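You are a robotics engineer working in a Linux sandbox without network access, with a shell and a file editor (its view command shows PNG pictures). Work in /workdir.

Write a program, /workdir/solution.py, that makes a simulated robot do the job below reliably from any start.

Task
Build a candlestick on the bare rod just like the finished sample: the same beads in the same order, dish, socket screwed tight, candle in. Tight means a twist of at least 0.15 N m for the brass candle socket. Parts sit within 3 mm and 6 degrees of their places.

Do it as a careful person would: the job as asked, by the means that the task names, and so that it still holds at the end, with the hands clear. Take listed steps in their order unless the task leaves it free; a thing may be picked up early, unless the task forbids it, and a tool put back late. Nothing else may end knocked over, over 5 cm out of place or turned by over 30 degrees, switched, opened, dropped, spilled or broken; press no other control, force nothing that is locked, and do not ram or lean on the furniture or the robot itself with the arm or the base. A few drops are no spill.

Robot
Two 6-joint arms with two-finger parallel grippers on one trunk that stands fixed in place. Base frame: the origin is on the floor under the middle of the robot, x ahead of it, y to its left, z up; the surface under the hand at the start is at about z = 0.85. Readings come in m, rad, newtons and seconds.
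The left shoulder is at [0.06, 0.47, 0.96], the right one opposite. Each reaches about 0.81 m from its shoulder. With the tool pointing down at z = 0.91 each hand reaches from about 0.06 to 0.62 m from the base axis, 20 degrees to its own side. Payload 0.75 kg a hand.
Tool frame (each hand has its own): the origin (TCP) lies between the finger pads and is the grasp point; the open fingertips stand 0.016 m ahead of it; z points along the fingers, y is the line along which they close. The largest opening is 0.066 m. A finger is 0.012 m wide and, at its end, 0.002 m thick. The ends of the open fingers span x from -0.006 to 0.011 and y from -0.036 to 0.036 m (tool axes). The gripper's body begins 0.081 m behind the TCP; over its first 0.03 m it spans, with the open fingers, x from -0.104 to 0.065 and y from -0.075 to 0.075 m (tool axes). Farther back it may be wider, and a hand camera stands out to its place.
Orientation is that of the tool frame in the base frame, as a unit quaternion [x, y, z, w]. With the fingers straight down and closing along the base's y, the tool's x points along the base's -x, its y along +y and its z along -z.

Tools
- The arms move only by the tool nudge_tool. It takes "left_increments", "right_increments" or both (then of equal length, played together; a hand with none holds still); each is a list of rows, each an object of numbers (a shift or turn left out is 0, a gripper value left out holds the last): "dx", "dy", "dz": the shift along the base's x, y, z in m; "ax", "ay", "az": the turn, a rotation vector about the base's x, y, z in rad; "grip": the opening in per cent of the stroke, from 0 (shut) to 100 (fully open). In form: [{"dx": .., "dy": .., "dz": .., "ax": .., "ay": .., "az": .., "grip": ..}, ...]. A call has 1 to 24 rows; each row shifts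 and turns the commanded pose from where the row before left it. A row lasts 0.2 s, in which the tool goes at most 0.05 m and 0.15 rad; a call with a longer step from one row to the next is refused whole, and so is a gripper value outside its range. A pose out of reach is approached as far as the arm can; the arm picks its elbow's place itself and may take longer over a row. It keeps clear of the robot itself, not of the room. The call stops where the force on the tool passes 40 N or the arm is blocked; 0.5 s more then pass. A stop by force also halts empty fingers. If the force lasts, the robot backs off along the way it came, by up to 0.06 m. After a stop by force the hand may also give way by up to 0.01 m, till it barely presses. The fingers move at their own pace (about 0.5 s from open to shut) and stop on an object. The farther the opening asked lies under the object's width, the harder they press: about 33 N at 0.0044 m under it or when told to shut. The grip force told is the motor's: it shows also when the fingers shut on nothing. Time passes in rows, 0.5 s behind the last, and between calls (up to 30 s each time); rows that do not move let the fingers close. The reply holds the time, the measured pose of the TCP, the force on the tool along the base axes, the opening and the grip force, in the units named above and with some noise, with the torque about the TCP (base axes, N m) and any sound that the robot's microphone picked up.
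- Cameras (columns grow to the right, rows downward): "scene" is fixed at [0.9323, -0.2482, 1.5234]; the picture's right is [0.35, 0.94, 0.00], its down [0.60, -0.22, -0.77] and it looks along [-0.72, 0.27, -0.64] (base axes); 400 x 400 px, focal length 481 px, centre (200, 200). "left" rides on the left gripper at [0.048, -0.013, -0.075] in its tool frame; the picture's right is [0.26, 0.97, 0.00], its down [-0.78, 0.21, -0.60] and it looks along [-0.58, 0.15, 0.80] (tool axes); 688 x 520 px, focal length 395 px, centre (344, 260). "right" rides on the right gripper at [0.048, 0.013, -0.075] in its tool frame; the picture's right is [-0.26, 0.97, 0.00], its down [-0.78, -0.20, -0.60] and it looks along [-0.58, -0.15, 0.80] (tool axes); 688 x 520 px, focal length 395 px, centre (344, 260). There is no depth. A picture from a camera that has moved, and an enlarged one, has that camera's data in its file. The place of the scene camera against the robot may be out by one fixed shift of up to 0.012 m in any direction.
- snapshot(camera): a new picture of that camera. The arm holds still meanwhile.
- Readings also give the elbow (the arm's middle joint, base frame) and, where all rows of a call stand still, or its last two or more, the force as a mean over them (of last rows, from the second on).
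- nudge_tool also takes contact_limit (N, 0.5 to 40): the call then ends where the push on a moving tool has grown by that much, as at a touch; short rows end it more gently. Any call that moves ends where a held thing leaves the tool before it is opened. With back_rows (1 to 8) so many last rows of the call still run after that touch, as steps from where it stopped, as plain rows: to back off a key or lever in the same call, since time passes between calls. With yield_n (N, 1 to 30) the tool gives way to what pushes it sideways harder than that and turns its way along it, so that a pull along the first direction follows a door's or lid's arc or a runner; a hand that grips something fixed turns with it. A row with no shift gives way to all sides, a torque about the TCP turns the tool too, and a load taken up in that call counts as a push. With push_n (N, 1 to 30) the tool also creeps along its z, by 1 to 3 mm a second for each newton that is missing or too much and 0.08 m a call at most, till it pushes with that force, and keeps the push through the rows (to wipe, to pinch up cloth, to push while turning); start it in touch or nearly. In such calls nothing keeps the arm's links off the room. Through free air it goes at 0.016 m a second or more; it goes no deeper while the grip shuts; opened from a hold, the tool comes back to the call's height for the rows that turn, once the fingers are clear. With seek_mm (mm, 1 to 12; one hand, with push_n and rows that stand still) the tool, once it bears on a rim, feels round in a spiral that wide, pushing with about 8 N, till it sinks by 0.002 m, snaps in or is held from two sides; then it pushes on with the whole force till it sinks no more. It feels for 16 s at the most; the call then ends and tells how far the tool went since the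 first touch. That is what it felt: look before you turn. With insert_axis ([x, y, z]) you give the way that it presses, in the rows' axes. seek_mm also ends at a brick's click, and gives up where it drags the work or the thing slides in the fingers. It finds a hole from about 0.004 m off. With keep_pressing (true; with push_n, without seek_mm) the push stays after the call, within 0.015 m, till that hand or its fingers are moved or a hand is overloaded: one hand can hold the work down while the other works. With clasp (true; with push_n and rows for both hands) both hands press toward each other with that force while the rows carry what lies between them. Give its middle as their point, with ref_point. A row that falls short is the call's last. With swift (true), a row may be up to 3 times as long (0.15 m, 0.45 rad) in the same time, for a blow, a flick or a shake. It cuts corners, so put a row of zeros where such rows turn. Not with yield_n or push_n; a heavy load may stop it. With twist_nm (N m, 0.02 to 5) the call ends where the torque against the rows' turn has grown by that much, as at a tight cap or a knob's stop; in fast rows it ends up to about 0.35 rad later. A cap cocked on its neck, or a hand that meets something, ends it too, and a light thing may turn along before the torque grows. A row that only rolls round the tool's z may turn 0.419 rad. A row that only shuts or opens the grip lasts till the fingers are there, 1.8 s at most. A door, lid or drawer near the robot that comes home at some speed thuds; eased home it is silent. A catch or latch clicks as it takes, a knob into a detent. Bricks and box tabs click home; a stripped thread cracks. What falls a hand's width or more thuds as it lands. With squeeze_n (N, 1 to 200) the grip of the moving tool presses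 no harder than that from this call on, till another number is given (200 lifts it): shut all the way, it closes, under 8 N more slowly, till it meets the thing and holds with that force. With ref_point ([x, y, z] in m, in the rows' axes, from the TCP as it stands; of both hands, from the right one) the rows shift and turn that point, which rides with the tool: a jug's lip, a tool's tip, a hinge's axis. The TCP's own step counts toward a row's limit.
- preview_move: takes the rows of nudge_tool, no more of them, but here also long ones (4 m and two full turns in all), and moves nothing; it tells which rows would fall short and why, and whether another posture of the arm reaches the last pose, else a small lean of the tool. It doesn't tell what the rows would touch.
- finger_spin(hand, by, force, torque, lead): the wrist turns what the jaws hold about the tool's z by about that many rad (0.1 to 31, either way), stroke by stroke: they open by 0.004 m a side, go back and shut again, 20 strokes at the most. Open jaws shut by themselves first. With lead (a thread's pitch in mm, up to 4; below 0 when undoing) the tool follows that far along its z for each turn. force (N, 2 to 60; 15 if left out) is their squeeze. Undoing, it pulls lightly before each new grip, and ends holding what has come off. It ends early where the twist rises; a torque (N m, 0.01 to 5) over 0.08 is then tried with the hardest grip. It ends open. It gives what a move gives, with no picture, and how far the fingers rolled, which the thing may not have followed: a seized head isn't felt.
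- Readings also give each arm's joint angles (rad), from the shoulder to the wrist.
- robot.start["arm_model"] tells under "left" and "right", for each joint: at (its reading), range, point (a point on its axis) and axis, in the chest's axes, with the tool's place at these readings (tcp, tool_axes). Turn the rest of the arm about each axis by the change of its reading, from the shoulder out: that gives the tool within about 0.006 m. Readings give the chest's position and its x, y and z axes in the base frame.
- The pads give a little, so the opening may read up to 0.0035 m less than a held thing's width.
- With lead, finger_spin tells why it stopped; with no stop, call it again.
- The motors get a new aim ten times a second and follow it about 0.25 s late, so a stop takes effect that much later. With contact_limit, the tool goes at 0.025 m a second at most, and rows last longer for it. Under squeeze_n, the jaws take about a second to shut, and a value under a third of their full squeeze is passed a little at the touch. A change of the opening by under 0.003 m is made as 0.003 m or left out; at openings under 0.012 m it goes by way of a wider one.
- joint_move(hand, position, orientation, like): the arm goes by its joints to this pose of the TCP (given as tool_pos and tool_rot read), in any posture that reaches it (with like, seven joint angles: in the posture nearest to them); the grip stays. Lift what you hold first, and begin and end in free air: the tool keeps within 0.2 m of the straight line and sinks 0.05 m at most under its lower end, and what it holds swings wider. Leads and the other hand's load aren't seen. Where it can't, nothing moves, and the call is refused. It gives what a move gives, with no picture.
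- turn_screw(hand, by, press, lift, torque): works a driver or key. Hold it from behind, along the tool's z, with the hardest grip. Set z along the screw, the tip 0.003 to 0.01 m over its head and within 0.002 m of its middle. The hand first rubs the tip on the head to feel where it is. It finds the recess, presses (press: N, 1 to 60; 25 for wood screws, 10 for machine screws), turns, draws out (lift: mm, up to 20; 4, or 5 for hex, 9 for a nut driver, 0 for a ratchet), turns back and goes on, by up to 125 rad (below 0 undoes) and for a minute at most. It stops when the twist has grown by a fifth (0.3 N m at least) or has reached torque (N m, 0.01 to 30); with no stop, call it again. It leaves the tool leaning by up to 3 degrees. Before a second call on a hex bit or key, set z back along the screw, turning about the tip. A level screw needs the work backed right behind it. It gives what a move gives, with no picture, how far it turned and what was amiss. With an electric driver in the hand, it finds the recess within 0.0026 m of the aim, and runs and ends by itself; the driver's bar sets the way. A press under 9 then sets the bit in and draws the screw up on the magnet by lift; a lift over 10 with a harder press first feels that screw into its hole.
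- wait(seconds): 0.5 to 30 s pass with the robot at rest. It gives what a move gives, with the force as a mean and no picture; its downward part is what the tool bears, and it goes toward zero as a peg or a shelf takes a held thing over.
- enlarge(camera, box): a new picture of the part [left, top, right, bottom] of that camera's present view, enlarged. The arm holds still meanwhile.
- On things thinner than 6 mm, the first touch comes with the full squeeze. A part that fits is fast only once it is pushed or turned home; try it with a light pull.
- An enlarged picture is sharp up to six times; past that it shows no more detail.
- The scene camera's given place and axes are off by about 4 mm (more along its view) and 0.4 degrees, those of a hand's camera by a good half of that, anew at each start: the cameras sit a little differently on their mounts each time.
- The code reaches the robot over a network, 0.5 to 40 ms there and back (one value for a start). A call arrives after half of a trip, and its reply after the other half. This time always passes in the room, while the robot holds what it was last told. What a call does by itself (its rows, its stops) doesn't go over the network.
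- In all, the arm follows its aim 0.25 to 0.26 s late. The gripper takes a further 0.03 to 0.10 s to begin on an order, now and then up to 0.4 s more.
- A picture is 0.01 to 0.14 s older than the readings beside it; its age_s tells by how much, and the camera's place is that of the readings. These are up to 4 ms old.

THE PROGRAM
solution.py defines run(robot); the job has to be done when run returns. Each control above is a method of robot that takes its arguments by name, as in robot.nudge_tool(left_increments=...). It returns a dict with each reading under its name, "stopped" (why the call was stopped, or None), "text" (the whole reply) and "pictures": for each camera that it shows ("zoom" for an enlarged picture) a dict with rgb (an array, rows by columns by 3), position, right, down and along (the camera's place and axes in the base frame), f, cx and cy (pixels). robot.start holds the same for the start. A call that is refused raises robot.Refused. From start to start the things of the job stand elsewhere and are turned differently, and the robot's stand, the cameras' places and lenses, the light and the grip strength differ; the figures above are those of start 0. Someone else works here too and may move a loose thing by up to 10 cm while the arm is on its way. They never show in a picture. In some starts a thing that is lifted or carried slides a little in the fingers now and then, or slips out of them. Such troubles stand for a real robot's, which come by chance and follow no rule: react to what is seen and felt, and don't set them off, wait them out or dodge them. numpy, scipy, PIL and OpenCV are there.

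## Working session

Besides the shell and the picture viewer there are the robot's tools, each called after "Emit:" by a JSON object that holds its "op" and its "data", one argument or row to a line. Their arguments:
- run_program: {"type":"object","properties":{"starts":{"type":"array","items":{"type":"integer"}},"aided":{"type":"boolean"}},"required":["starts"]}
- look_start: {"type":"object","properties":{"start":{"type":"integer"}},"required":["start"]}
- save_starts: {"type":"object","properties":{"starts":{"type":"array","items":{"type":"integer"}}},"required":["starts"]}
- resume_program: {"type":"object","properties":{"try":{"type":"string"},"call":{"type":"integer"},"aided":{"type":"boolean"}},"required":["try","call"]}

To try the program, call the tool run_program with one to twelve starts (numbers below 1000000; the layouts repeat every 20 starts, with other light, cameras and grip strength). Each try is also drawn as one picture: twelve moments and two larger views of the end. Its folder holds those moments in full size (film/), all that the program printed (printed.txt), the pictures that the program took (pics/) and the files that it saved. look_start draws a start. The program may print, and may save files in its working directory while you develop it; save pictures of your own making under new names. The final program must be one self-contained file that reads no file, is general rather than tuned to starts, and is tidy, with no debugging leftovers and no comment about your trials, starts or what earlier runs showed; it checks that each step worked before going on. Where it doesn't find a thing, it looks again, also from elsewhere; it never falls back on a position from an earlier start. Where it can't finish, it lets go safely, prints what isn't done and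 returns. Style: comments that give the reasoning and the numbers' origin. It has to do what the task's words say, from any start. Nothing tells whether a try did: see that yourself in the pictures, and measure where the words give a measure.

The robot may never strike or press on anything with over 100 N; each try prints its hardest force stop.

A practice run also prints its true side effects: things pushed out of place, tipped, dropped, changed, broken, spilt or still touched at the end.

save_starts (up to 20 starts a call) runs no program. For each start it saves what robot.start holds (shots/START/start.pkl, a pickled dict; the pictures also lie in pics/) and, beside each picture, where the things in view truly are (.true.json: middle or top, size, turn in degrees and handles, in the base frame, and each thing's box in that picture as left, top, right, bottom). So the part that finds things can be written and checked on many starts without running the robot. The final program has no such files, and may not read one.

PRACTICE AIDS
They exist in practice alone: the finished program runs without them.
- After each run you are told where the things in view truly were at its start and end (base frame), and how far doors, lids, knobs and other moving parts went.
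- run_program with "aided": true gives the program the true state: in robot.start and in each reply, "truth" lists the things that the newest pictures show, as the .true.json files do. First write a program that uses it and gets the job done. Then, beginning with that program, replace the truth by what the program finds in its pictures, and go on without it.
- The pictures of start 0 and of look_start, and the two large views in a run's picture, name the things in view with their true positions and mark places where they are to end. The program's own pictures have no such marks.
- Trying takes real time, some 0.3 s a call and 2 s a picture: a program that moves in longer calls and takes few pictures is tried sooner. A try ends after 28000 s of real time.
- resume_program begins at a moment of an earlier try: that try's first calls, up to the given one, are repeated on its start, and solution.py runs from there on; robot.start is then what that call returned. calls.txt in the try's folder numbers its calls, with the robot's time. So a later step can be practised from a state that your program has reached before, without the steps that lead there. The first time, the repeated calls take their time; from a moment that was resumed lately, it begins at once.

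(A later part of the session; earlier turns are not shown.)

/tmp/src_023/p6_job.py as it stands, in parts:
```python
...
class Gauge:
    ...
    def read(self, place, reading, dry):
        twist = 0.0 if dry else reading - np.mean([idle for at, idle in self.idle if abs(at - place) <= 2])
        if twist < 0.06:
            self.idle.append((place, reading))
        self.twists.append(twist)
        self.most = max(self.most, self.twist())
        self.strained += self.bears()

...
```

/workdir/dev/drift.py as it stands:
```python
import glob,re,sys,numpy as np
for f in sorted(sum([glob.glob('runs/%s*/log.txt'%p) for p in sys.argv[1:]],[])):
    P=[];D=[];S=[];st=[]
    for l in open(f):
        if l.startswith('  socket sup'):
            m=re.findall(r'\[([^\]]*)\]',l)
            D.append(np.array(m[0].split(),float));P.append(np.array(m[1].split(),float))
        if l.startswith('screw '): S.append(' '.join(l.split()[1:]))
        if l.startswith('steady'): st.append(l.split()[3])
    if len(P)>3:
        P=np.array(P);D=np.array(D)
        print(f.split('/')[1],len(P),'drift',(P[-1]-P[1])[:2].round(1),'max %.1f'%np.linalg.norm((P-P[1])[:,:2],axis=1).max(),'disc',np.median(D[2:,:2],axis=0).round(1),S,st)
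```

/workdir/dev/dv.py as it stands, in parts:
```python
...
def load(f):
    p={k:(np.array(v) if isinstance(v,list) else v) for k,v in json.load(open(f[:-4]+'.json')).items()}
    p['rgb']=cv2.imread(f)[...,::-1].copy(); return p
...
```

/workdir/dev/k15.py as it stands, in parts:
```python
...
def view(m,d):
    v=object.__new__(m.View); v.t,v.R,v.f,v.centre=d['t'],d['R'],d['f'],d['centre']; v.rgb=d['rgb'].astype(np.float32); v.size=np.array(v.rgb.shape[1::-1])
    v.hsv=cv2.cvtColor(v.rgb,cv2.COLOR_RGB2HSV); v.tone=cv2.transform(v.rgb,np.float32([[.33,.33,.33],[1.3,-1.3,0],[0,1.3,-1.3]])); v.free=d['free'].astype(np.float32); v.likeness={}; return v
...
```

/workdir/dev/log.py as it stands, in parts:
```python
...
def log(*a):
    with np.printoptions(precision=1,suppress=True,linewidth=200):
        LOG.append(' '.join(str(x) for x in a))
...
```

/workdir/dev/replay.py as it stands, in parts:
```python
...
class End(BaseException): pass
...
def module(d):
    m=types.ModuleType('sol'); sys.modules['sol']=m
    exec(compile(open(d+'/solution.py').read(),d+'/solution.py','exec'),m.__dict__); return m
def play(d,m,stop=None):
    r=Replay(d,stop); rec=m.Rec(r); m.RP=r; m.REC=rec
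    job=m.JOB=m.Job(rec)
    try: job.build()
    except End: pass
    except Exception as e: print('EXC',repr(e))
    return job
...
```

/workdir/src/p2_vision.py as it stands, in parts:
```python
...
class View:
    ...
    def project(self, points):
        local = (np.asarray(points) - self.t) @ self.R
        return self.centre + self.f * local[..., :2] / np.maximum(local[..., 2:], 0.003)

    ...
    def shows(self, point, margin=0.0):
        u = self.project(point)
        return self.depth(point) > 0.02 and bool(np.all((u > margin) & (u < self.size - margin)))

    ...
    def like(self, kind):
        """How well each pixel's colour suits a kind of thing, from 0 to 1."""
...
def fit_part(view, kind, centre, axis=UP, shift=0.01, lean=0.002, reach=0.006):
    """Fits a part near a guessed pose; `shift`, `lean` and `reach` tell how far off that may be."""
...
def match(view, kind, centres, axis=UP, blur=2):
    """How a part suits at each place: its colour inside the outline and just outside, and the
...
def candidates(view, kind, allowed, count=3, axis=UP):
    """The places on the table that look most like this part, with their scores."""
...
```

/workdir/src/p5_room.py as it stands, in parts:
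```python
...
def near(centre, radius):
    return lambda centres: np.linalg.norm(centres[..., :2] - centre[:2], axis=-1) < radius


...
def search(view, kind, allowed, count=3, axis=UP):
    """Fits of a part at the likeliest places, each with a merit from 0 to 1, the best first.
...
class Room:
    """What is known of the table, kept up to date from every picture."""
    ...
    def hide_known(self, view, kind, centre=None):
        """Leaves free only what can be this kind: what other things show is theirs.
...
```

Emit:
{"op": "run_program", "data": {
  "starts": [59,62,4,48,18,44,65,66],
  "aided": true
}}

```text
start 59: the program ran to its end; ended at 1120 s after 906 calls; force stops 0; side effects: none; picture: runs/042_start59/film.png
truly, at the start (base frame, m): candlestick foot middle [0.348, -0.032, 0.939], turned -92.0 degrees; teal cone bead middle [0.276, -0.201, 0.86], turned 87.0 degrees; yellow ball bead middle [0.258, -0.059, 0.863], turned 117.0 degrees; purple ring bead middle [0.455, -0.107, 0.857], turned -76.0 degrees; pink drum bead middle [0.285, 0.213, 0.861], turned 118.0 degrees; black disc bead middle [0.288, -0.13, 0.856], turned -90.0 degrees; orange spindle bead middle [0.308, 0.079, 0.86], turned 11.0 degrees; green ball bead middle [0.449, -0.302, 0.863], turned 57.0 degrees; grey drip dish middle [0.407, 0.075, 0.855], turned -83.0 degrees; cream candle middle [0.38, -0.21, 0.896], turned -120.0 degrees; brass candle socket middle [0.345, -0.381, 0.865], turned -85.0 degrees; blue ball bead middle [0.356, -0.13, 0.863], turned -90.0 degrees; candle block middle [0.38, -0.21, 0.862], turned -120.0 degrees; finished sample candlestick middle [0.415, 0.209, 0.98], turned -69.0 degrees; red ring bead middle [0.452,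 -0.02, 0.857], turned -90.0 degrees; clean paper cup middle [0.55, -0.05, 0.892], turned -80.0 degrees
truly, at the end (base frame, m): candlestick foot middle [0.368, -0.059, 0.939], turned -95.0 degrees; teal cone bead middle [0.367, -0.058, 0.884], turned 73.0 degrees; yellow ball bead middle [0.367, -0.059, 0.907], turned 154.0 degrees; purple ring bead middle [0.368, -0.059, 0.927], turned -105.0 degrees; pink drum bead middle [0.368, -0.058, 0.945], turned 145.0 degrees; black disc bead middle [0.368, -0.058, 0.962], turned -47.0 degrees; orange spindle bead middle [0.368, -0.058, 0.978], turned 19.0 degrees; green ball bead middle [0.368, -0.058, 1.001], turned 42.0 degrees; grey drip dish middle [0.368, -0.058, 1.018], turned -135.0 degrees; cream candle middle [0.368, -0.058, 1.07], turned -70.0 degrees; brass candle socket middle [0.368, -0.059, 1.033], turned -61.0 degrees; finished sample candlestick middle [0.415, 0.209, 0.98], turned -69.0 degrees; candle block middle [0.379, -0.211, 0.862], turned -120.0 degrees; blue ball bead middle [0.356, -0.13, 0.863], turned -90.0 degrees; scale tare button middle [0.544, -0.285, 0.869], slid to -0.0 (shut 0.0, open 0.002); clean paper cup middle [0.54, 0.235, 0.892], turned -95.0 degrees
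truly, parts that move: scale tare button slides from 0 (shut) to 2 (open) mm: -0 at the start, -0 to -0 on the way, -0 at the end
The teal bead is in place.
The yellow bead is in place.
The purple bead is in place.
The pink bead is in place.
Setback: things have been moved.
The black bead is in place.
The orange bead is in place.
The green bead is in place.
The dish is in place.
The socket is in place.
Setback: it isn't where it was.
The candle is in place.
The socket is tight: at least 0.176 N m.

start 62: the program ran to its end; ended at 971 s after 798 calls; force stops 0; side effects: none; picture: runs/042_start62/film.png
truly, at the start (base frame, m): candlestick foot middle [0.354, 0.037, 0.939], turned -87.0 degrees; teal cone bead middle [0.349, -0.198, 0.86], turned -87.0 degrees; yellow ball bead middle [0.287, 0.149, 0.863], turned -47.0 degrees; purple ring bead middle [0.44, -0.087, 0.857], turned 125.0 degrees; pink drum bead middle [0.249, 0.225, 0.861], turned -59.0 degrees; black disc bead middle [0.291, -0.069, 0.856], turned 178.0 degrees; orange spindle bead middle [0.355, 0.139, 0.86], turned -93.0 degrees; green ball bead middle [0.302, -0.315, 0.863], turned 63.0 degrees; grey drip dish middle [0.444, 0.141, 0.855], turned -89.0 degrees; cream candle middle [0.313, -0.128, 0.89], turned 7.0 degrees; brass candle socket middle [0.393, -0.266, 0.865], turned -164.0 degrees; finished sample candlestick middle [0.411, 0.256, 0.98], turned -85.0 degrees; blue ball bead middle [0.356, -0.08, 0.863], turned -90.0 degrees; red ring bead middle [0.452, 0.03, 0.857], turned -90.0 degrees; candle block middle [0.438, -0.17, 0.862], turned -90.0 degrees; clean paper cup middle [0.54, 0.285, 0.892], turned -95.0 degrees
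truly, at the end (base frame, m): candlestick foot middle [0.352, 0.041, 0.939], turned -86.0 degrees; teal cone bead middle [0.352, 0.041, 0.884], turned -141.0 degrees; yellow ball bead middle [0.352, 0.041, 0.907], turned -64.0 degrees; purple ring bead middle [0.352, 0.041, 0.927], turned 94.0 degrees; pink drum bead middle [0.353, 0.041, 0.945], turned -3.0 degrees; black disc bead middle [0.352, 0.041, 0.962], turned 167.0 degrees; orange spindle bead middle [0.352, 0.041, 0.978], turned -102.0 degrees; green ball bead middle [0.352, 0.041, 1.001], turned 129.0 degrees; grey drip dish middle [0.352, 0.041, 1.018], turned -140.0 degrees; cream candle middle [0.353, 0.041, 1.07], turned 13.0 degrees; brass candle socket middle [0.352, 0.041, 1.033], turned -131.0 degrees; finished sample candlestick middle [0.411, 0.256, 0.98], turned -85.0 degrees; candle block middle [0.438, -0.17, 0.862], turned -90.0 degrees; clean paper cup middle [0.54, 0.285, 0.892], turned -95.0 degrees; blue ball bead middle [0.356, -0.08, 0.863], turned -90.0 degrees; scale tare button middle [0.544, -0.235, 0.869], slid to -0.0 (shut 0.0, open 0.002)
truly, parts that move: scale tare button slides from 0 (shut) to 2 (open) mm: -0 at the start, -0 to -0 on the way, -0 at the end
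The teal bead is in place.
The yellow bead is in place.
The purple bead is in place.
The pink bead is in place.
The black bead is in place.
The orange bead is in place.
The green bead is in place.
The dish is in place.
The socket is in place.
The candle is in place.
The socket is tight: at least 0.177 N m.

start 4: the program ran to its end; ended at 1159 s after 943 calls; force stops 0; side effects: none; picture: runs/042_start4/film.png
truly, at the start (base frame, m): candlestick foot middle [0.32, -0.03, 0.939], turned -97.0 degrees; teal cone bead middle [0.312, -0.348, 0.86], turned -11.0 degrees; yellow ball bead middle [0.274, 0.245, 0.863], turned 101.0 degrees; purple ring bead middle [0.471, -0.152, 0.857], turned -83.0 degrees; pink drum bead middle [0.379, 0.116, 0.861], turned 168.0 degrees; black disc bead middle [0.279, -0.136, 0.856], turned -93.0 degrees; orange spindle bead middle [0.292, 0.091, 0.86], turned -97.0 degrees; green ball bead middle [0.267, -0.213, 0.863], turned -6.0 degrees; grey drip dish middle [0.446, 0.101, 0.854], turned -4.0 degrees; cream candle middle [0.295, -0.274, 0.89], turned -43.0 degrees; brass candle socket middle [0.405, -0.297, 0.865], turned 151.0 degrees; blue ball bead middle [0.356, -0.13, 0.863], turned -90.0 degrees; finished sample candlestick middle [0.404, 0.215, 0.98], turned -75.0 degrees; red ring bead middle [0.452, -0.02, 0.857], turned -90.0 degrees; candle block middle [0.438, -0.22, 0.862], turned -90.0 degrees; clean paper cup middle [0.55, -0.05, 0.892], turned -80.0 degrees
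truly, at the end (base frame, m): candlestick foot middle [0.319, -0.045, 0.939], turned -115.0 degrees; teal cone bead middle [0.319, -0.045, 0.884], turned -10.0 degrees; yellow ball bead middle [0.318, -0.045, 0.907], turned 122.0 degrees; purple ring bead middle [0.318, -0.045, 0.927], turned -96.0 degrees; pink drum bead middle [0.319, -0.045, 0.945], turned 74.0 degrees; black disc bead middle [0.318, -0.044, 0.962], turned -61.0 degrees; orange spindle bead middle [0.318, -0.045, 0.978], turned -91.0 degrees; green ball bead middle [0.318, -0.045, 1.001], turned 23.0 degrees; grey drip dish middle [0.319, -0.045, 1.018], turned -94.0 degrees; cream candle middle [0.319, -0.045, 1.07], turned 6.0 degrees; brass candle socket middle [0.319, -0.045, 1.033], turned 79.0 degrees; finished sample candlestick middle [0.404, 0.215, 0.98], turned -75.0 degrees; candle block middle [0.438, -0.22, 0.862], turned -90.0 degrees; blue ball bead middle [0.356, -0.13, 0.863], turned -90.0 degrees; scale tare button middle [0.544, -0.285, 0.869], slid to -0.0 (shut 0.0, open 0.002); clean paper cup middle [0.54, 0.235, 0.892], turned -95.0 degrees
truly, parts that move: scale tare button slides from 0 (shut) to 2 (open) mm: -0 at the start, -0 to -0 on the way, -0 at the end
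The teal bead is in place.
The yellow bead is in place.
The purple bead is in place.
The pink bead is in place.
The black bead is in place.
The orange bead is in place.
The green bead is in place.
The dish is in place.
The socket is in place.
The candle is in place.
Not confirmed: the socket is as tight as the fingers can turn it; only 0.141 N m are sure.

start 48: the program ran to its end; ended at 1038 s after 851 calls; force stops 0; side effects: none; picture: runs/042_start48/film.png
truly, at the start (base frame, m): candlestick foot middle [0.405, -0.032, 0.939], turned -95.0 degrees; teal cone bead middle [0.327, -0.287, 0.86], turned -30.0 degrees; yellow ball bead middle [0.317, 0.106, 0.863], turned -129.0 degrees; purple ring bead middle [0.474, -0.134, 0.857], turned -86.0 degrees; pink drum bead middle [0.318, 0.187, 0.861], turned -104.0 degrees; black disc bead middle [0.303, 0.014, 0.856], turned 1.0 degrees; orange spindle bead middle [0.406, 0.079, 0.86], turned -94.0 degrees; green ball bead middle [0.39, -0.384, 0.863], turned 0.0 degrees; grey drip dish middle [0.487, 0.076, 0.855], turned -82.0 degrees; cream candle middle [0.335, -0.168, 0.89], turned -72.0 degrees; brass candle socket middle [0.371, -0.222, 0.865], turned -99.0 degrees; finished sample candlestick middle [0.443, 0.188, 0.98], turned -83.0 degrees; blue ball bead middle [0.406, -0.13, 0.863], turned -90.0 degrees; candle block middle [0.488, -0.22, 0.862], turned -90.0 degrees; red ring bead middle [0.502, -0.02, 0.857], turned -90.0 degrees; clean paper cup middle [0.59, 0.045, 0.892], turned -125.0 degrees
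truly, at the end (base frame, m): candlestick foot middle [0.405, -0.038, 0.939], turned -99.0 degrees; teal cone bead middle [0.405, -0.038, 0.884], turned 41.0 degrees; yellow ball bead middle [0.405, -0.038, 0.907], turned -129.0 degrees; purple ring bead middle [0.405, -0.038, 0.927], turned -127.0 degrees; pink drum bead middle [0.404, -0.038, 0.945], turned -74.0 degrees; black disc bead middle [0.405, -0.039, 0.962], turned 20.0 degrees; orange spindle bead middle [0.405, -0.038, 0.978], turned -139.0 degrees; green ball bead middle [0.405, -0.038, 1.001], turned 74.0 degrees; grey drip dish middle [0.405, -0.039, 1.018], turned -94.0 degrees; cream candle middle [0.405, -0.039, 1.07], turned -29.0 degrees; brass candle socket middle [0.405, -0.038, 1.033], turned -166.0 degrees; finished sample candlestick middle [0.443, 0.188, 0.98], turned -83.0 degrees; blue ball bead middle [0.406, -0.13, 0.863], turned -90.0 degrees; candle block middle [0.488, -0.22, 0.862], turned -90.0 degrees
truly, parts that move: scale tare button slides from 0 (shut) to 2 (open) mm: -0 at the start, -0 to -0 on the way, -0 at the end
The teal bead is in place.
The yellow bead is in place.
The purple bead is in place.
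The pink bead is in place.
Setback: it isn't where it was.
The black bead is in place.
The orange bead is in place.
The green bead is in place.
The dish is in place.
The socket is in place.
The candle is in place.
The socket is tight: at least 0.164 N m.

start 18: the program ran to its end; ended at 1161 s after 953 calls; force stops 0; side effects: none; picture: runs/042_start18/film.png
truly, at the start (base frame, m): candlestick foot middle [0.395, -0.02, 0.939], turned -90.0 degrees; teal cone bead middle [0.353, -0.244, 0.86], turned 18.0 degrees; yellow ball bead middle [0.31, -0.012, 0.863], turned -113.0 degrees; purple ring bead middle [0.48, -0.126, 0.857], turned 170.0 degrees; pink drum bead middle [0.314, 0.169, 0.861], turned 22.0 degrees; black disc bead middle [0.346, -0.118, 0.856], turned -105.0 degrees; orange spindle bead middle [0.379, 0.092, 0.86], turned 43.0 degrees; green ball bead middle [0.459, -0.299, 0.863], turned -41.0 degrees; grey drip dish middle [0.482, 0.108, 0.855], turned -94.0 degrees; cream candle middle [0.387, -0.317, 0.89], turned 171.0 degrees; brass candle socket middle [0.42, -0.212, 0.865], turned 38.0 degrees; blue ball bead middle [0.406, -0.13, 0.863], turned -90.0 degrees; finished sample candlestick middle [0.444, 0.211, 0.98], turned -82.0 degrees; red ring bead middle [0.502, -0.02, 0.857], turned -90.0 degrees; candle block middle [0.488, -0.22, 0.862], turned -90.0 degrees; clean paper cup middle [0.6, -0.05, 0.892], turned -80.0 degrees
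truly, at the end (base frame, m): candlestick foot middle [0.395, -0.025, 0.939], turned -94.0 degrees; teal cone bead middle [0.395, -0.026, 0.884], turned 86.0 degrees; yellow ball bead middle [0.395, -0.025, 0.907], turned -148.0 degrees; purple ring bead middle [0.394, -0.025, 0.927], turned -156.0 degrees; pink drum bead middle [0.395, -0.025, 0.945], turned 53.0 degrees; black disc bead middle [0.395, -0.024, 0.962], turned -68.0 degrees; orange spindle bead middle [0.395, -0.025, 0.978], turned 1.0 degrees; green ball bead middle [0.395, -0.025, 1.001], turned -109.0 degrees; grey drip dish middle [0.395, -0.026, 1.018], turned -16.0 degrees; cream candle middle [0.396, -0.025, 1.07], turned 164.0 degrees; brass candle socket middle [0.395, -0.025, 1.033], turned 67.0 degrees; finished sample candlestick middle [0.444, 0.211, 0.98], turned -82.0 degrees; candle block middle [0.488, -0.22, 0.862], turned -90.0 degrees; blue ball bead middle [0.406, -0.13, 0.863], turned -90.0 degrees
truly, parts that move: scale tare button slides from 0 (shut) to 2 (open) mm: -0 at the start, -0 to -0 on the way, -0 at the end
The teal bead is in place.
The yellow bead is in place.
The purple bead is in place.
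The pink bead is in place.
The black bead is in place.
The orange bead is in place.
The green bead is in place.
Setback: stopped in row 24 (left hand): the held thing left the tool; the commanded pose is now the measured one.
The dish is in place.
The socket is in place.
The candle is in place.
Not confirmed: the socket is as tight as the fingers can turn it; only 0.127 N m are sure.

start 44: the program ran to its end; ended at 1098 s after 910 calls; force stops 0; side effects: none; picture: runs/042_start44/film.png
truly, at the start (base frame, m): candlestick foot middle [0.32, -0.03, 0.939], turned -97.0 degrees; teal cone bead middle [0.312, -0.348, 0.86], turned -11.0 degrees; yellow ball bead middle [0.274, 0.245, 0.863], turned 101.0 degrees; purple ring bead middle [0.471, -0.152, 0.857], turned -83.0 degrees; pink drum bead middle [0.379, 0.116, 0.861], turned 168.0 degrees; black disc bead middle [0.279, -0.136, 0.856], turned -93.0 degrees; orange spindle bead middle [0.292, 0.091, 0.86], turned -97.0 degrees; green ball bead middle [0.267, -0.213, 0.863], turned -6.0 degrees; grey drip dish middle [0.446, 0.101, 0.854], turned -4.0 degrees; cream candle middle [0.295, -0.274, 0.89], turned -43.0 degrees; brass candle socket middle [0.405, -0.297, 0.865], turned 151.0 degrees; finished sample candlestick middle [0.404, 0.215, 0.98], turned -75.0 degrees; blue ball bead middle [0.356, -0.13, 0.863], turned -90.0 degrees; red ring bead middle [0.452, -0.02, 0.857], turned -90.0 degrees; candle block middle [0.438, -0.22, 0.862], turned -90.0 degrees; clean paper cup middle [0.54, 0.235, 0.892], turned -95.0 degrees
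truly, at the end (base frame, m): candlestick foot middle [0.319, -0.039, 0.939], turned -106.0 degrees; teal cone bead middle [0.319, -0.039, 0.884], turned -1.0 degrees; yellow ball bead middle [0.319, -0.038, 0.907], turned 132.0 degrees; purple ring bead middle [0.318, -0.039, 0.927], turned -88.0 degrees; pink drum bead middle [0.318, -0.039, 0.945], turned 83.0 degrees; black disc bead middle [0.319, -0.039, 0.962], turned -51.0 degrees; orange spindle bead middle [0.319, -0.039, 0.978], turned -83.0 degrees; green ball bead middle [0.318, -0.039, 1.001], turned 31.0 degrees; grey drip dish middle [0.318, -0.039, 1.018], turned -93.0 degrees; cream candle middle [0.319, -0.039, 1.07], turned 3.0 degrees; brass candle socket middle [0.319, -0.039, 1.033], turned 92.0 degrees; finished sample candlestick middle [0.404, 0.215, 0.98], turned -75.0 degrees; candle block middle [0.438, -0.22, 0.862], turned -90.0 degrees; blue ball bead middle [0.356, -0.13, 0.863], turned -90.0 degrees; scale tare button middle [0.544, -0.285, 0.869], slid to -0.0 (shut 0.0, open 0.002); clean paper cup middle [0.54, 0.235, 0.892], turned -95.0 degrees
truly, parts that move: scale tare button slides from 0 (shut) to 2 (open) mm: -0 at the start, -0 to -0 on the way, -0 at the end
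The teal bead is in place.
The yellow bead is in place.
The purple bead is in place.
The pink bead is in place.
The black bead is in place.
The orange bead is in place.
The green bead is in place.
The dish is in place.
The socket is in place.
The candle is in place.
Not confirmed: the socket is as tight as the fingers can turn it; only 0.137 N m are sure.

start 65: the program ran to its end; ended at 1003 s after 815 calls; force stops 0; side effects: none; picture: runs/042_start65/film.png
truly, at the start (base frame, m): candlestick foot middle [0.399, -0.013, 0.939], turned -88.0 degrees; teal cone bead middle [0.403, -0.217, 0.86], turned -94.0 degrees; yellow ball bead middle [0.308, 0.111, 0.863], turned 101.0 degrees; purple ring bead middle [0.497, -0.132, 0.857], turned 38.0 degrees; pink drum bead middle [0.322, 0.177, 0.861], turned 158.0 degrees; black disc bead middle [0.321, -0.129, 0.856], turned 95.0 degrees; orange spindle bead middle [0.379, 0.088, 0.86], turned -77.0 degrees; green ball bead middle [0.481, -0.317, 0.863], turned -12.0 degrees; grey drip dish middle [0.475, 0.101, 0.855], turned -102.0 degrees; cream candle middle [0.319, -0.279, 0.89], turned 117.0 degrees; brass candle socket middle [0.382, -0.295, 0.865], turned -65.0 degrees; finished sample candlestick middle [0.422, 0.211, 0.98], turned -81.0 degrees; blue ball bead middle [0.406, -0.13, 0.863], turned -90.0 degrees; red ring bead middle [0.502, -0.02, 0.857], turned -90.0 degrees; candle block middle [0.488, -0.22, 0.862], turned -90.0 degrees; clean paper cup middle [0.59, 0.235, 0.892], turned -95.0 degrees
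truly, at the end (base frame, m): candlestick foot middle [0.396, -0.018, 0.939], turned -95.0 degrees; teal cone bead middle [0.396, -0.018, 0.884], turned -110.0 degrees; yellow ball bead middle [0.396, -0.018, 0.907], turned 98.0 degrees; purple ring bead middle [0.396, -0.019, 0.927], turned 25.0 degrees; pink drum bead middle [0.395, -0.018, 0.945], turned 106.0 degrees; black disc bead middle [0.396, -0.018, 0.962], turned -164.0 degrees; orange spindle bead middle [0.395, -0.018, 0.978], turned -116.0 degrees; green ball bead middle [0.396, -0.018, 1.001], turned -22.0 degrees; grey drip dish middle [0.396, -0.019, 1.018], turned -106.0 degrees; cream candle middle [0.396, -0.018, 1.07], turned 168.0 degrees; brass candle socket middle [0.396, -0.018, 1.033], turned -144.0 degrees; finished sample candlestick middle [0.422, 0.211, 0.98], turned -81.0 degrees; candle block middle [0.488, -0.22, 0.862], turned -90.0 degrees; blue ball bead middle [0.406, -0.13, 0.863], turned -90.0 degrees
truly, parts that move: scale tare button slides from 0 (shut) to 2 (open) mm: -0 at the start, -0 to -0 on the way, -0 at the end
The teal bead is in place.
The yellow bead is in place.
The purple bead is in place.
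The pink bead is in place.
Setback: it isn't where it was.
The black bead is in place.
The orange bead is in place.
The green bead is in place.
The dish is in place.
The socket is in place.
The candle is in place.
The socket is tight: at least 0.166 N m.

start 66: the program ran to its end; ended at 1132 s after 914 calls; force stops 0; side effects: none; picture: runs/042_start66/film.png
truly, at the start (base frame, m): candlestick foot middle [0.445, 0.08, 0.939], turned -90.0 degrees; teal cone bead middle [0.427, -0.1, 0.86], turned 12.0 degrees; yellow ball bead middle [0.359, 0.053, 0.863], turned -134.0 degrees; purple ring bead middle [0.376, 0.204, 0.857], turned -1.0 degrees; pink drum bead middle [0.406, 0.274, 0.861], turned -7.0 degrees; black disc bead middle [0.397, -0.026, 0.856], turned -91.0 degrees; orange spindle bead middle [0.448, 0.189, 0.86], turned -75.0 degrees; green ball bead middle [0.544, -0.25, 0.863], turned -71.0 degrees; grey drip dish middle [0.534, 0.193, 0.855], turned -89.0 degrees; cream candle middle [0.398, -0.216, 0.89], turned 15.0 degrees; brass candle socket middle [0.428, -0.161, 0.865], turned 29.0 degrees; blue ball bead middle [0.456, -0.03, 0.863], turned -90.0 degrees; finished sample candlestick middle [0.509, 0.31, 0.98], turned -77.0 degrees; candle block middle [0.538, -0.12, 0.862], turned -90.0 degrees; red ring bead middle [0.552, 0.08, 0.857], turned -90.0 degrees; clean paper cup middle [0.64, 0.335, 0.892], turned -95.0 degrees
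truly, at the end (base frame, m): candlestick foot middle [0.447, 0.079, 0.939], turned -95.0 degrees; teal cone bead middle [0.447, 0.079, 0.884], turned 17.0 degrees; yellow ball bead middle [0.447, 0.079, 0.907], turned -148.0 degrees; purple ring bead middle [0.446, 0.079, 0.927], turned -35.0 degrees; pink drum bead middle [0.447, 0.078, 0.945], turned -51.0 degrees; black disc bead middle [0.448, 0.078, 0.962], turned -114.0 degrees; orange spindle bead middle [0.447, 0.078, 0.978], turned -124.0 degrees; green ball bead middle [0.447, 0.078, 1.001], turned -81.0 degrees; grey drip dish middle [0.447, 0.079, 1.018], turned -136.0 degrees; cream candle middle [0.401, -0.073, 0.89], turned 33.0 degrees; brass candle socket middle [0.447, 0.079, 1.033], turned 20.0 degrees; finished sample candlestick middle [0.509, 0.31, 0.98], turned -77.0 degrees
truly, parts that move: scale tare button slides from 0 (shut) to 2 (open) mm: -0 at the start, -0 to -0 on the way, -0 at the end
Setback: the arm has fallen short.
The teal bead is in place.
The yellow bead is in place.
The purple bead is in place.
The pink bead is in place.
The black bead is in place.
The orange bead is in place.
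The green bead is in place.
The dish is in place.
The socket is in place.
Setback: it isn't where it was.
Setback: it isn't where it was.
Setback: it isn't where it was.
Setback: it isn't where it was.
Setback: it isn't where it was.
Setback: it isn't where it was.
Setback: it isn't where it was.
Setback: it isn't where it was.
Setback: it isn't where it was.
Setback: it isn't where it was.
Stopped: it isn't where it was. Not done: candle.
The socket is tight: at least 0.199 N m.
```

```bash
cd /workdir; python3 dev/drift.py 042; cat dev/ang.py; python3 dev/ang.py 042; python3 dev/ang.py 029;  python3 dev/ang.py 037; sed -n '/DONE socket/,$p' runs/042_start66/log.txt | grep -v "find candle.*860" | head -50 | cut -c1-200
```

```text
042_start18 31 drift [ 0.6 -5. ] max 5.0 disc [ 0.2 -0.3] ['right tilt 0.45 1.0 -1.0'] ['1.37']
042_start4 26 drift [ -0.5 -14.9] max 14.9 disc [-0.2 -1. ] ['right tilt 0.00 1.4 -1.4'] ['1.37']
042_start44 26 drift [-0.6 -8.4] max 8.4 disc [-0.6 -0.4] ['right tilt 0.00 1.4 -1.4'] ['1.37']
042_start48 24 drift [-0.5 -6.2] max 6.2 disc [-0.2  0.4] ['right tilt 0.45 1.1 -1.1'] ['1.37']
042_start59 26 drift [-0.5 -3.7] max 5.1 disc [-0.2 -0.5] ['right tilt 0.15 1.3 -1.3'] ['1.37']
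042_start62 21 drift [-1.3  4.4] max 5.4 disc [0.7 2.4] ['left tilt 0.30 1.3 -1.3'] ['1.37']
042_start65 23 drift [-0.5 -2.1] max 2.2 disc [-0.3  0.3] ['right tilt 0.60 1.1 -1.1'] ['1.37']
042_start66 21 drift [ 1.6 -0.4] max 1.6 disc [ 0.  -0.3] ['left tilt 0.45 1.2 -1.2'] ['1.37']
import pickle,sys,glob,numpy as np
for d in sorted(sum([glob.glob('/workdir/runs/%s_*'%a) for a in sys.argv[1:]],[])):
    try: L=pickle.load(open(d+'/log.pkl','rb'))['log']
    except Exception as e: print(d,e); continue
    s=f=None; tot=0; last=None; f0=None; fy=0; g=0; lf=None; far=0; tilt=0
    for r in L:
        for t in r.get('truth') or []:
            if 'socket' in t['name']: s=t
            if 'candlestick foot' in t['name']: f=t
        if s and f and np.hypot(*(np.array(s['centre'])-f['centre'])[:2])<.006 and s['centre'][2]<1.0405:
            a=s['yaw']-f['yaw']
            if last is not None: tot+=(last-a+90)%360-90; fy+=(f['yaw']-lf+180)%360-180
            else: f0=np.array(f['centre'])
            last=a; lf=f['yaw']; far=max(far,np.hypot(*(f['centre']-f0)[:2])); tilt=max(tilt,f['tilt'])
            g=max(g,r.get('left_grasp_force',0),r.get('right_grasp_force',0))
    print(d.split('/')[-1],'turned',tot,'foot moved %.0f mm'%(far*1e3),'turned',fy,'tilt',tilt,'grip',g)
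042_start18 turned 2185.0 foot moved 6 mm turned -4.0 tilt 0 grip 21.8
042_start4 turned 2205.0 foot moved 16 mm turned -18.0 tilt 1 grip 21.9
042_start44 turned 2201.0 foot moved 8 mm turned -9.0 tilt 0 grip 21.7
042_start48 turned 2198.0 foot moved 7 mm turned -3.0 tilt 0 grip 33.9
042_start59 turned 2210.0 foot moved 4 mm turned -2.0 tilt 0 grip 25.9
042_start62 turned 2197.0 foot moved 5 mm turned 1.0 tilt 0 grip 31.8
042_start65 turned 2193.0 foot moved 6 mm turned -7.0 tilt 0 grip 29.8
042_start66 turned 2196.0 foot moved 2 mm turned -5.0 tilt 0 grip 31.8
029_start18 turned 2231.0 foot moved 15 mm turned -17.0 tilt 1 grip 21.8
029_start22 turned 2196.0 foot moved 6 mm turned -1.0 tilt 1 grip 26.0
029_start25 turned 2195.0 foot moved 5 mm turned -2.0 tilt 0 grip 33.9
029_start3 turned 2195.0 foot moved 4 mm turned -2.0 tilt 0 grip 33.9
029_start4 turned 2205.0 foot moved 21 mm turned -25.0 tilt 1 grip 21.7
029_start6 turned 2192.0 foot moved 7 mm turned 3.0 tilt 1 grip 33.8
037_start41 turned 2197.0 foot moved 3 mm turned 1.0 tilt 1 grip 34.0
037_start42 turned 2191.0 foot moved 6 mm turned 3.0 tilt 0 grip 29.8
037_start43 turned 0 foot moved 0 mm turned 0 tilt 0 grip 0
037_start44 turned 2201.0 foot moved 13 mm turned -14.0 tilt 1 grip 21.7
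037_start45 turned 2196.0 foot moved 8 mm turned -7.0 tilt 0 grip 28.8
037_start46 turned 2189.0 foot moved 5 mm turned -6.0 tilt 1 grip 33.6
037_start47 turned 2189.0 foot moved 4 mm turned -2.0 tilt 0 grip 33.7
037_start48 turned 2204.0 foot moved 18 mm turned -21.0 tilt 1 grip 33.7
037_start49 turned 2200.0 foot moved 3 mm turned -1.0 tilt 0 grip 23.9
037_start56 turned 2194.0 foot moved 3 mm turned -2.0 tilt 0 grip 31.7
DONE socket 708 874.5
relay candle [400. -75. 890.] 0.6 0
pick candle right yaw 0.04 tilt 0.60 [ 396.6 -218.3  889.3] (array([-1.2,  0.2,  0.8]), np.float64(0.95)) 1 miss 0.57
   width 19.8 of 20.9 [ 0.3  0.5 -0.3]
   load sup 0.96 [ 1.1 -0.1 -1.5] lean 0.022
  find candle [400.4 -74.2 889.5] [  0.   0. 100.] merit 1.00
pick candle left yaw -1.01 tilt 0.60 [400.7 -74.1 890. ] False 1 miss 0.71
  find candle [ 628.6 -607.5  891. ] [  0.   0. 100.] merit 0.63
  find candle [ 628.6 -607.5  891. ] [  0.   0. 100.] merit 0.63
  find candle [ 628.6 -607.5  891. ] [  0.   0. 100.] merit 0.63
SETBACK put_on ('candle',) it isn't where it was 744
relay candle [400. -75. 890.] 0.45 0
pick candle right yaw -0.24 tilt 0.45 [ 631.6 -613.9  890.1] False 0 miss 0.58
SETBACK put_on ('candle',) it isn't where it was 753
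   seated sup 0.00 seen 0.00 inside 0.00 [0. 0. 0.] lean 0.000
   seated sup 0.18 seen 1.00 inside 0.04 [ 0.3 -0.2 -0.3] lean 0.002
   seated sup 0.17 seen 1.00 inside 0.04 [ 0.3 -0.2 -0.3] lean 0.002
  find candle [400.4 -74.1 889.5] [  0.   0. 100.] merit 1.00
pick candle left yaw -1.01 tilt 0.60 [400.7 -74.1 890. ] False 1 miss 0.7
  find candle [ 642.8 -660.8  888.4] [  0.   0. 100.] merit 0.31
  find candle [ 642.8 -660.8  888.4] [  0.   0. 100.] merit 0.31
  find candle [ 626.4 -622.1  890.2] [  0.   0. 100.] merit 0.30
SETBACK put_on ('candle',) it isn't where it was 769
   seated sup 0.00 seen 0.00 inside 0.00 [0. 0. 0.] lean 0.000
   seated sup 0.23 seen 0.89 inside 0.03 [ 0.3 -0.  -0.2] lean 0.002
   seated sup 0.22 seen 1.00 inside 0.03 [ 0.3 -0.1 -0.3] lean 0.002
  find candle [400.4 -74.1 889.5] [  0.   0. 100.] merit 1.00
  find candle [292.8 475.9 890. ] [  0.   0. 100.] merit 0.16
  find candle [400.3 -74.2 889.3] [  0.   0. 100.] merit 0.99
   seated sup 0.15 seen 1.00 inside 0.00 [0.1 0.1 0.1] lean 0.000
  find candle [ 273.3 -654.4  888.8] [  0.   0. 100.] merit 0.32
  find candle [ 629.6 -608.3  889.4] [  0.   0. 100.] merit 0.67
  find candle [ 271.1 -601.3  889.6] [  0.   0. 100.] merit 0.30
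relay candle [400. -75. 890.] 0.45 0
pick candle right yaw -0.24 tilt 0.45 [ 628.8 -606.7  890. ] False 0 miss 0.58
SETBACK put_on ('candle',) it isn't where it was 791
   seated sup 0.00 seen 0.00 inside 0.00 [0. 0. 0.] lean 0.000
   seated sup 0.20 seen 1.00 inside 0.04 [ 0.4 -0.4 -0.4] lean 0.002
   seated sup 0.15 seen 1.00 inside 0.03 [ 0.5  0.4 -0.3] lean 0.002
  find candle [400.4 -74.1 889.5] [  0.   0. 100.] merit 1.00
  find candle [291.9 476.  890. ] [  0.   0. 100.] merit 0.17
  find candle [312.7 163.3 890. ] [  0.   0. 100.] merit 0.03
   seated sup 0.14 seen 1.00 inside 0.00 [ 0.1  0.1 -0. ] lean 0.000
  find candle [400.2 -73.3 890.1] [  0.   0. 100.] merit 0.89
pick candle left yaw -1.01 tilt 0.60 [400.3 -73.4 890. ] False 1 miss 0.7
SETBACK put_on ('candle',) it isn't where it was 812
   seated sup 0.00 seen 0.00 inside 0.00 [0. 0. 0.] lean 0.000
   seated sup 0.19 seen 0.95 inside 0.03 [0.2 1.  0. ] lean 0.001
   seated sup 0.18 seen 1.00 inside 0.03 [ 0.3  0.2 -0.2] lean 0.001
  find candle [400.5 -74.1 889.7] [  0.   0. 100.] merit 1.00
```

```bash
cd /workdir; grep -n -E "snapshot|enlarge" runs/042_start66/calls.txt | awk -F: '$1>725 && $1<775' | cut -c1-150; python3 - <<'E'
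import pickle,glob,os
L=pickle.load(open('/workdir/runs/042_start66/log.pkl','rb'))['log']
fs=sorted(glob.glob('/workdir/runs/042_start66/pics/*.png'),key=lambda f:int(os.path.basename(f).split('_')[0]))
fs=[f for f in fs if int(os.path.basename(f).split('_')[0])>0]; k=0
for r in L:
    if r['call'] in('snapshot','enlarge'):
        if 725<r['n']<775: print(r['n'],fs[k])
        k+=len(r['pics'])
E
```

```text
731:731 907.4 s snapshot
737:737 914.5 s snapshot
739:739 919.9 s snapshot
740:740 920.1 s enlarge
744:744 928.6 s snapshot
747:747 931.2 s snapshot
753:753 949.1 s snapshot
756:756 951.0 s snapshot
758:758 952.1 s snapshot
759:759 952.1 s snapshot
760:760 952.2 s enlarge
763:763 958.9 s snapshot
764:764 959.0 s enlarge
765:765 959.2 s enlarge
769:769 967.4 s snapshot
772:772 969.6 s snapshot
774:774 970.7 s snapshot
731 /workdir/runs/042_start66/pics/775_right.png
737 /workdir/runs/042_start66/pics/781_scene.png
739 /workdir/runs/042_start66/pics/783_scene.png
740 /workdir/runs/042_start66/pics/784_zoom.png
744 /workdir/runs/042_start66/pics/788_left.png
747 /workdir/runs/042_start66/pics/791_scene.png
753 /workdir/runs/042_start66/pics/797_right.png
756 /workdir/runs/042_start66/pics/800_scene.png
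758 /workdir/runs/042_start66/pics/802_right.png
759 /workdir/runs/042_start66/pics/803_scene.png
760 /workdir/runs/042_start66/pics/804_zoom.png
763 /workdir/runs/042_start66/pics/807_scene.png
764 /workdir/runs/042_start66/pics/808_zoom.png
765 /workdir/runs/042_start66/pics/809_zoom.png
769 /workdir/runs/042_start66/pics/813_left.png
772 /workdir/runs/042_start66/pics/816_scene.png
774 /workdir/runs/042_start66/pics/818_left.png
```

View /workdir/runs/042_start66/pics/788_left.png

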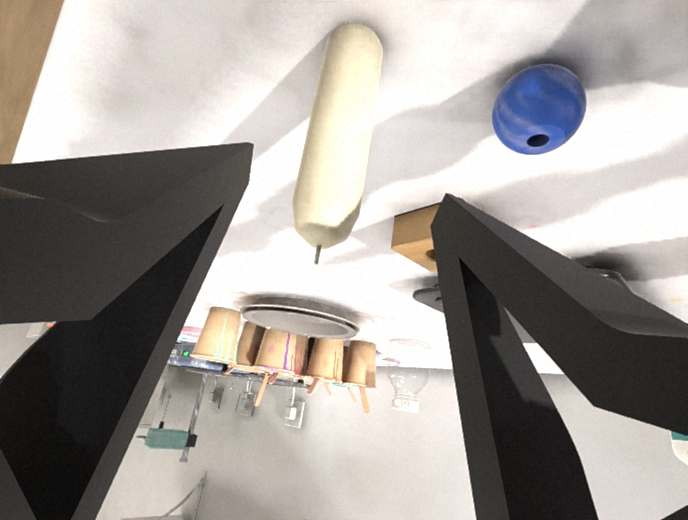

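```bash
cd /workdir; cat > dev/k26.py <<'E'
exec(open('/workdir/dev/replay.py').read().split("if __name__")[0])
import io,contextlib
d='/workdir/runs/042_start66'; m=module(d)
ob=m.Room.observe
def f(s,view,kinds):
    if m.RP.i>=744:
        th=s.things['candle']; np.set_printoptions(precision=3)
        print('cam',view.t,view.R[:,2],'thing',th.centre,view.shows(th.centre),file=sys.stderr)
        s.hide_known(view,'candle',th.centre)
        print('cand',m.candidates(view,'candle',m.near(th.centre,.015),1),file=sys.stderr)
        print('match',np.ravel(m.match(view,'candle',th.centre[None])),file=sys.stderr)
        for fit in m.search(view,'candle',m.near(th.centre,.015),1): print(vars(fit),file=sys.stderr)
        fit=m.fit_part(view,'candle',th.centre,m.UP,(.02,.02,.005),.004,.003); print('direct',fit.centre,fit.support,fit.seen,file=sys.stderr)
        u=view.project(th.centre).astype(int); print(u,view.hsv[u[1]-40:u[1]+41:20,u[0]],view.camera.white,file=sys.stderr)
        cv2.imwrite('/tmp/like.png',np.hstack([view.like('candle')*255,view.free*255]))
        pickle.dump((view.rgb,view.t,view.R),open('/tmp/v.pkl','wb'))
        raise End()
    return ob(s,view,kinds)
m.Room.observe=f
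with contextlib.redirect_stdout(io.StringIO()): job=play(d,m)
E
OMP_NUM_THREADS=1 timeout 570 python3 dev/k26.py
```

```text
cam [0.334 0.013 0.973] [ 0.625 -0.702 -0.341] thing [ 0.4   -0.074  0.889] True
cand [(array([ 0.399, -0.079,  0.89 ]), 0.25565987825393677)]
match [0.349 0.    0.583]
{'centre': array([ 0.4  , -0.074,  0.89 ]), 'axis': array([0., 0., 1.]), 'doubt': array([[ 0., -0., -0.,  0.,  0.,  0.],
       [-0.,  0.,  0., -0., -0., -0.],
       [-0.,  0.,  0., -0., -0., -0.],
       [ 0., -0., -0.,  0.,  0., -0.],
       [ 0., -0., -0.,  0.,  0.,  0.],
       [ 0., -0., -0., -0.,  0.,  0.]]), 'support': np.float64(0.8818181818181818), 'seen': np.float64(1.0), 'hole': np.float64(1.0), 'merit': np.float64(0.43643766749988905)}
direct [ 0.4   -0.074  0.89 ] 0.8727272727272727 1.0
[338 133] [[ 68.733   0.129   1.017]
 [ 90.716   0.072   1.036]
 [111.119   0.041   1.036]
 [116.412   0.038   1.036]
 [105.205   0.046   1.033]] [225. 217. 214.]
[ WARN:0@18.632] global loadsave.cpp:1063 imwrite_ Unsupported depth image for selected encoder is fallbacked to CV_8U.
```

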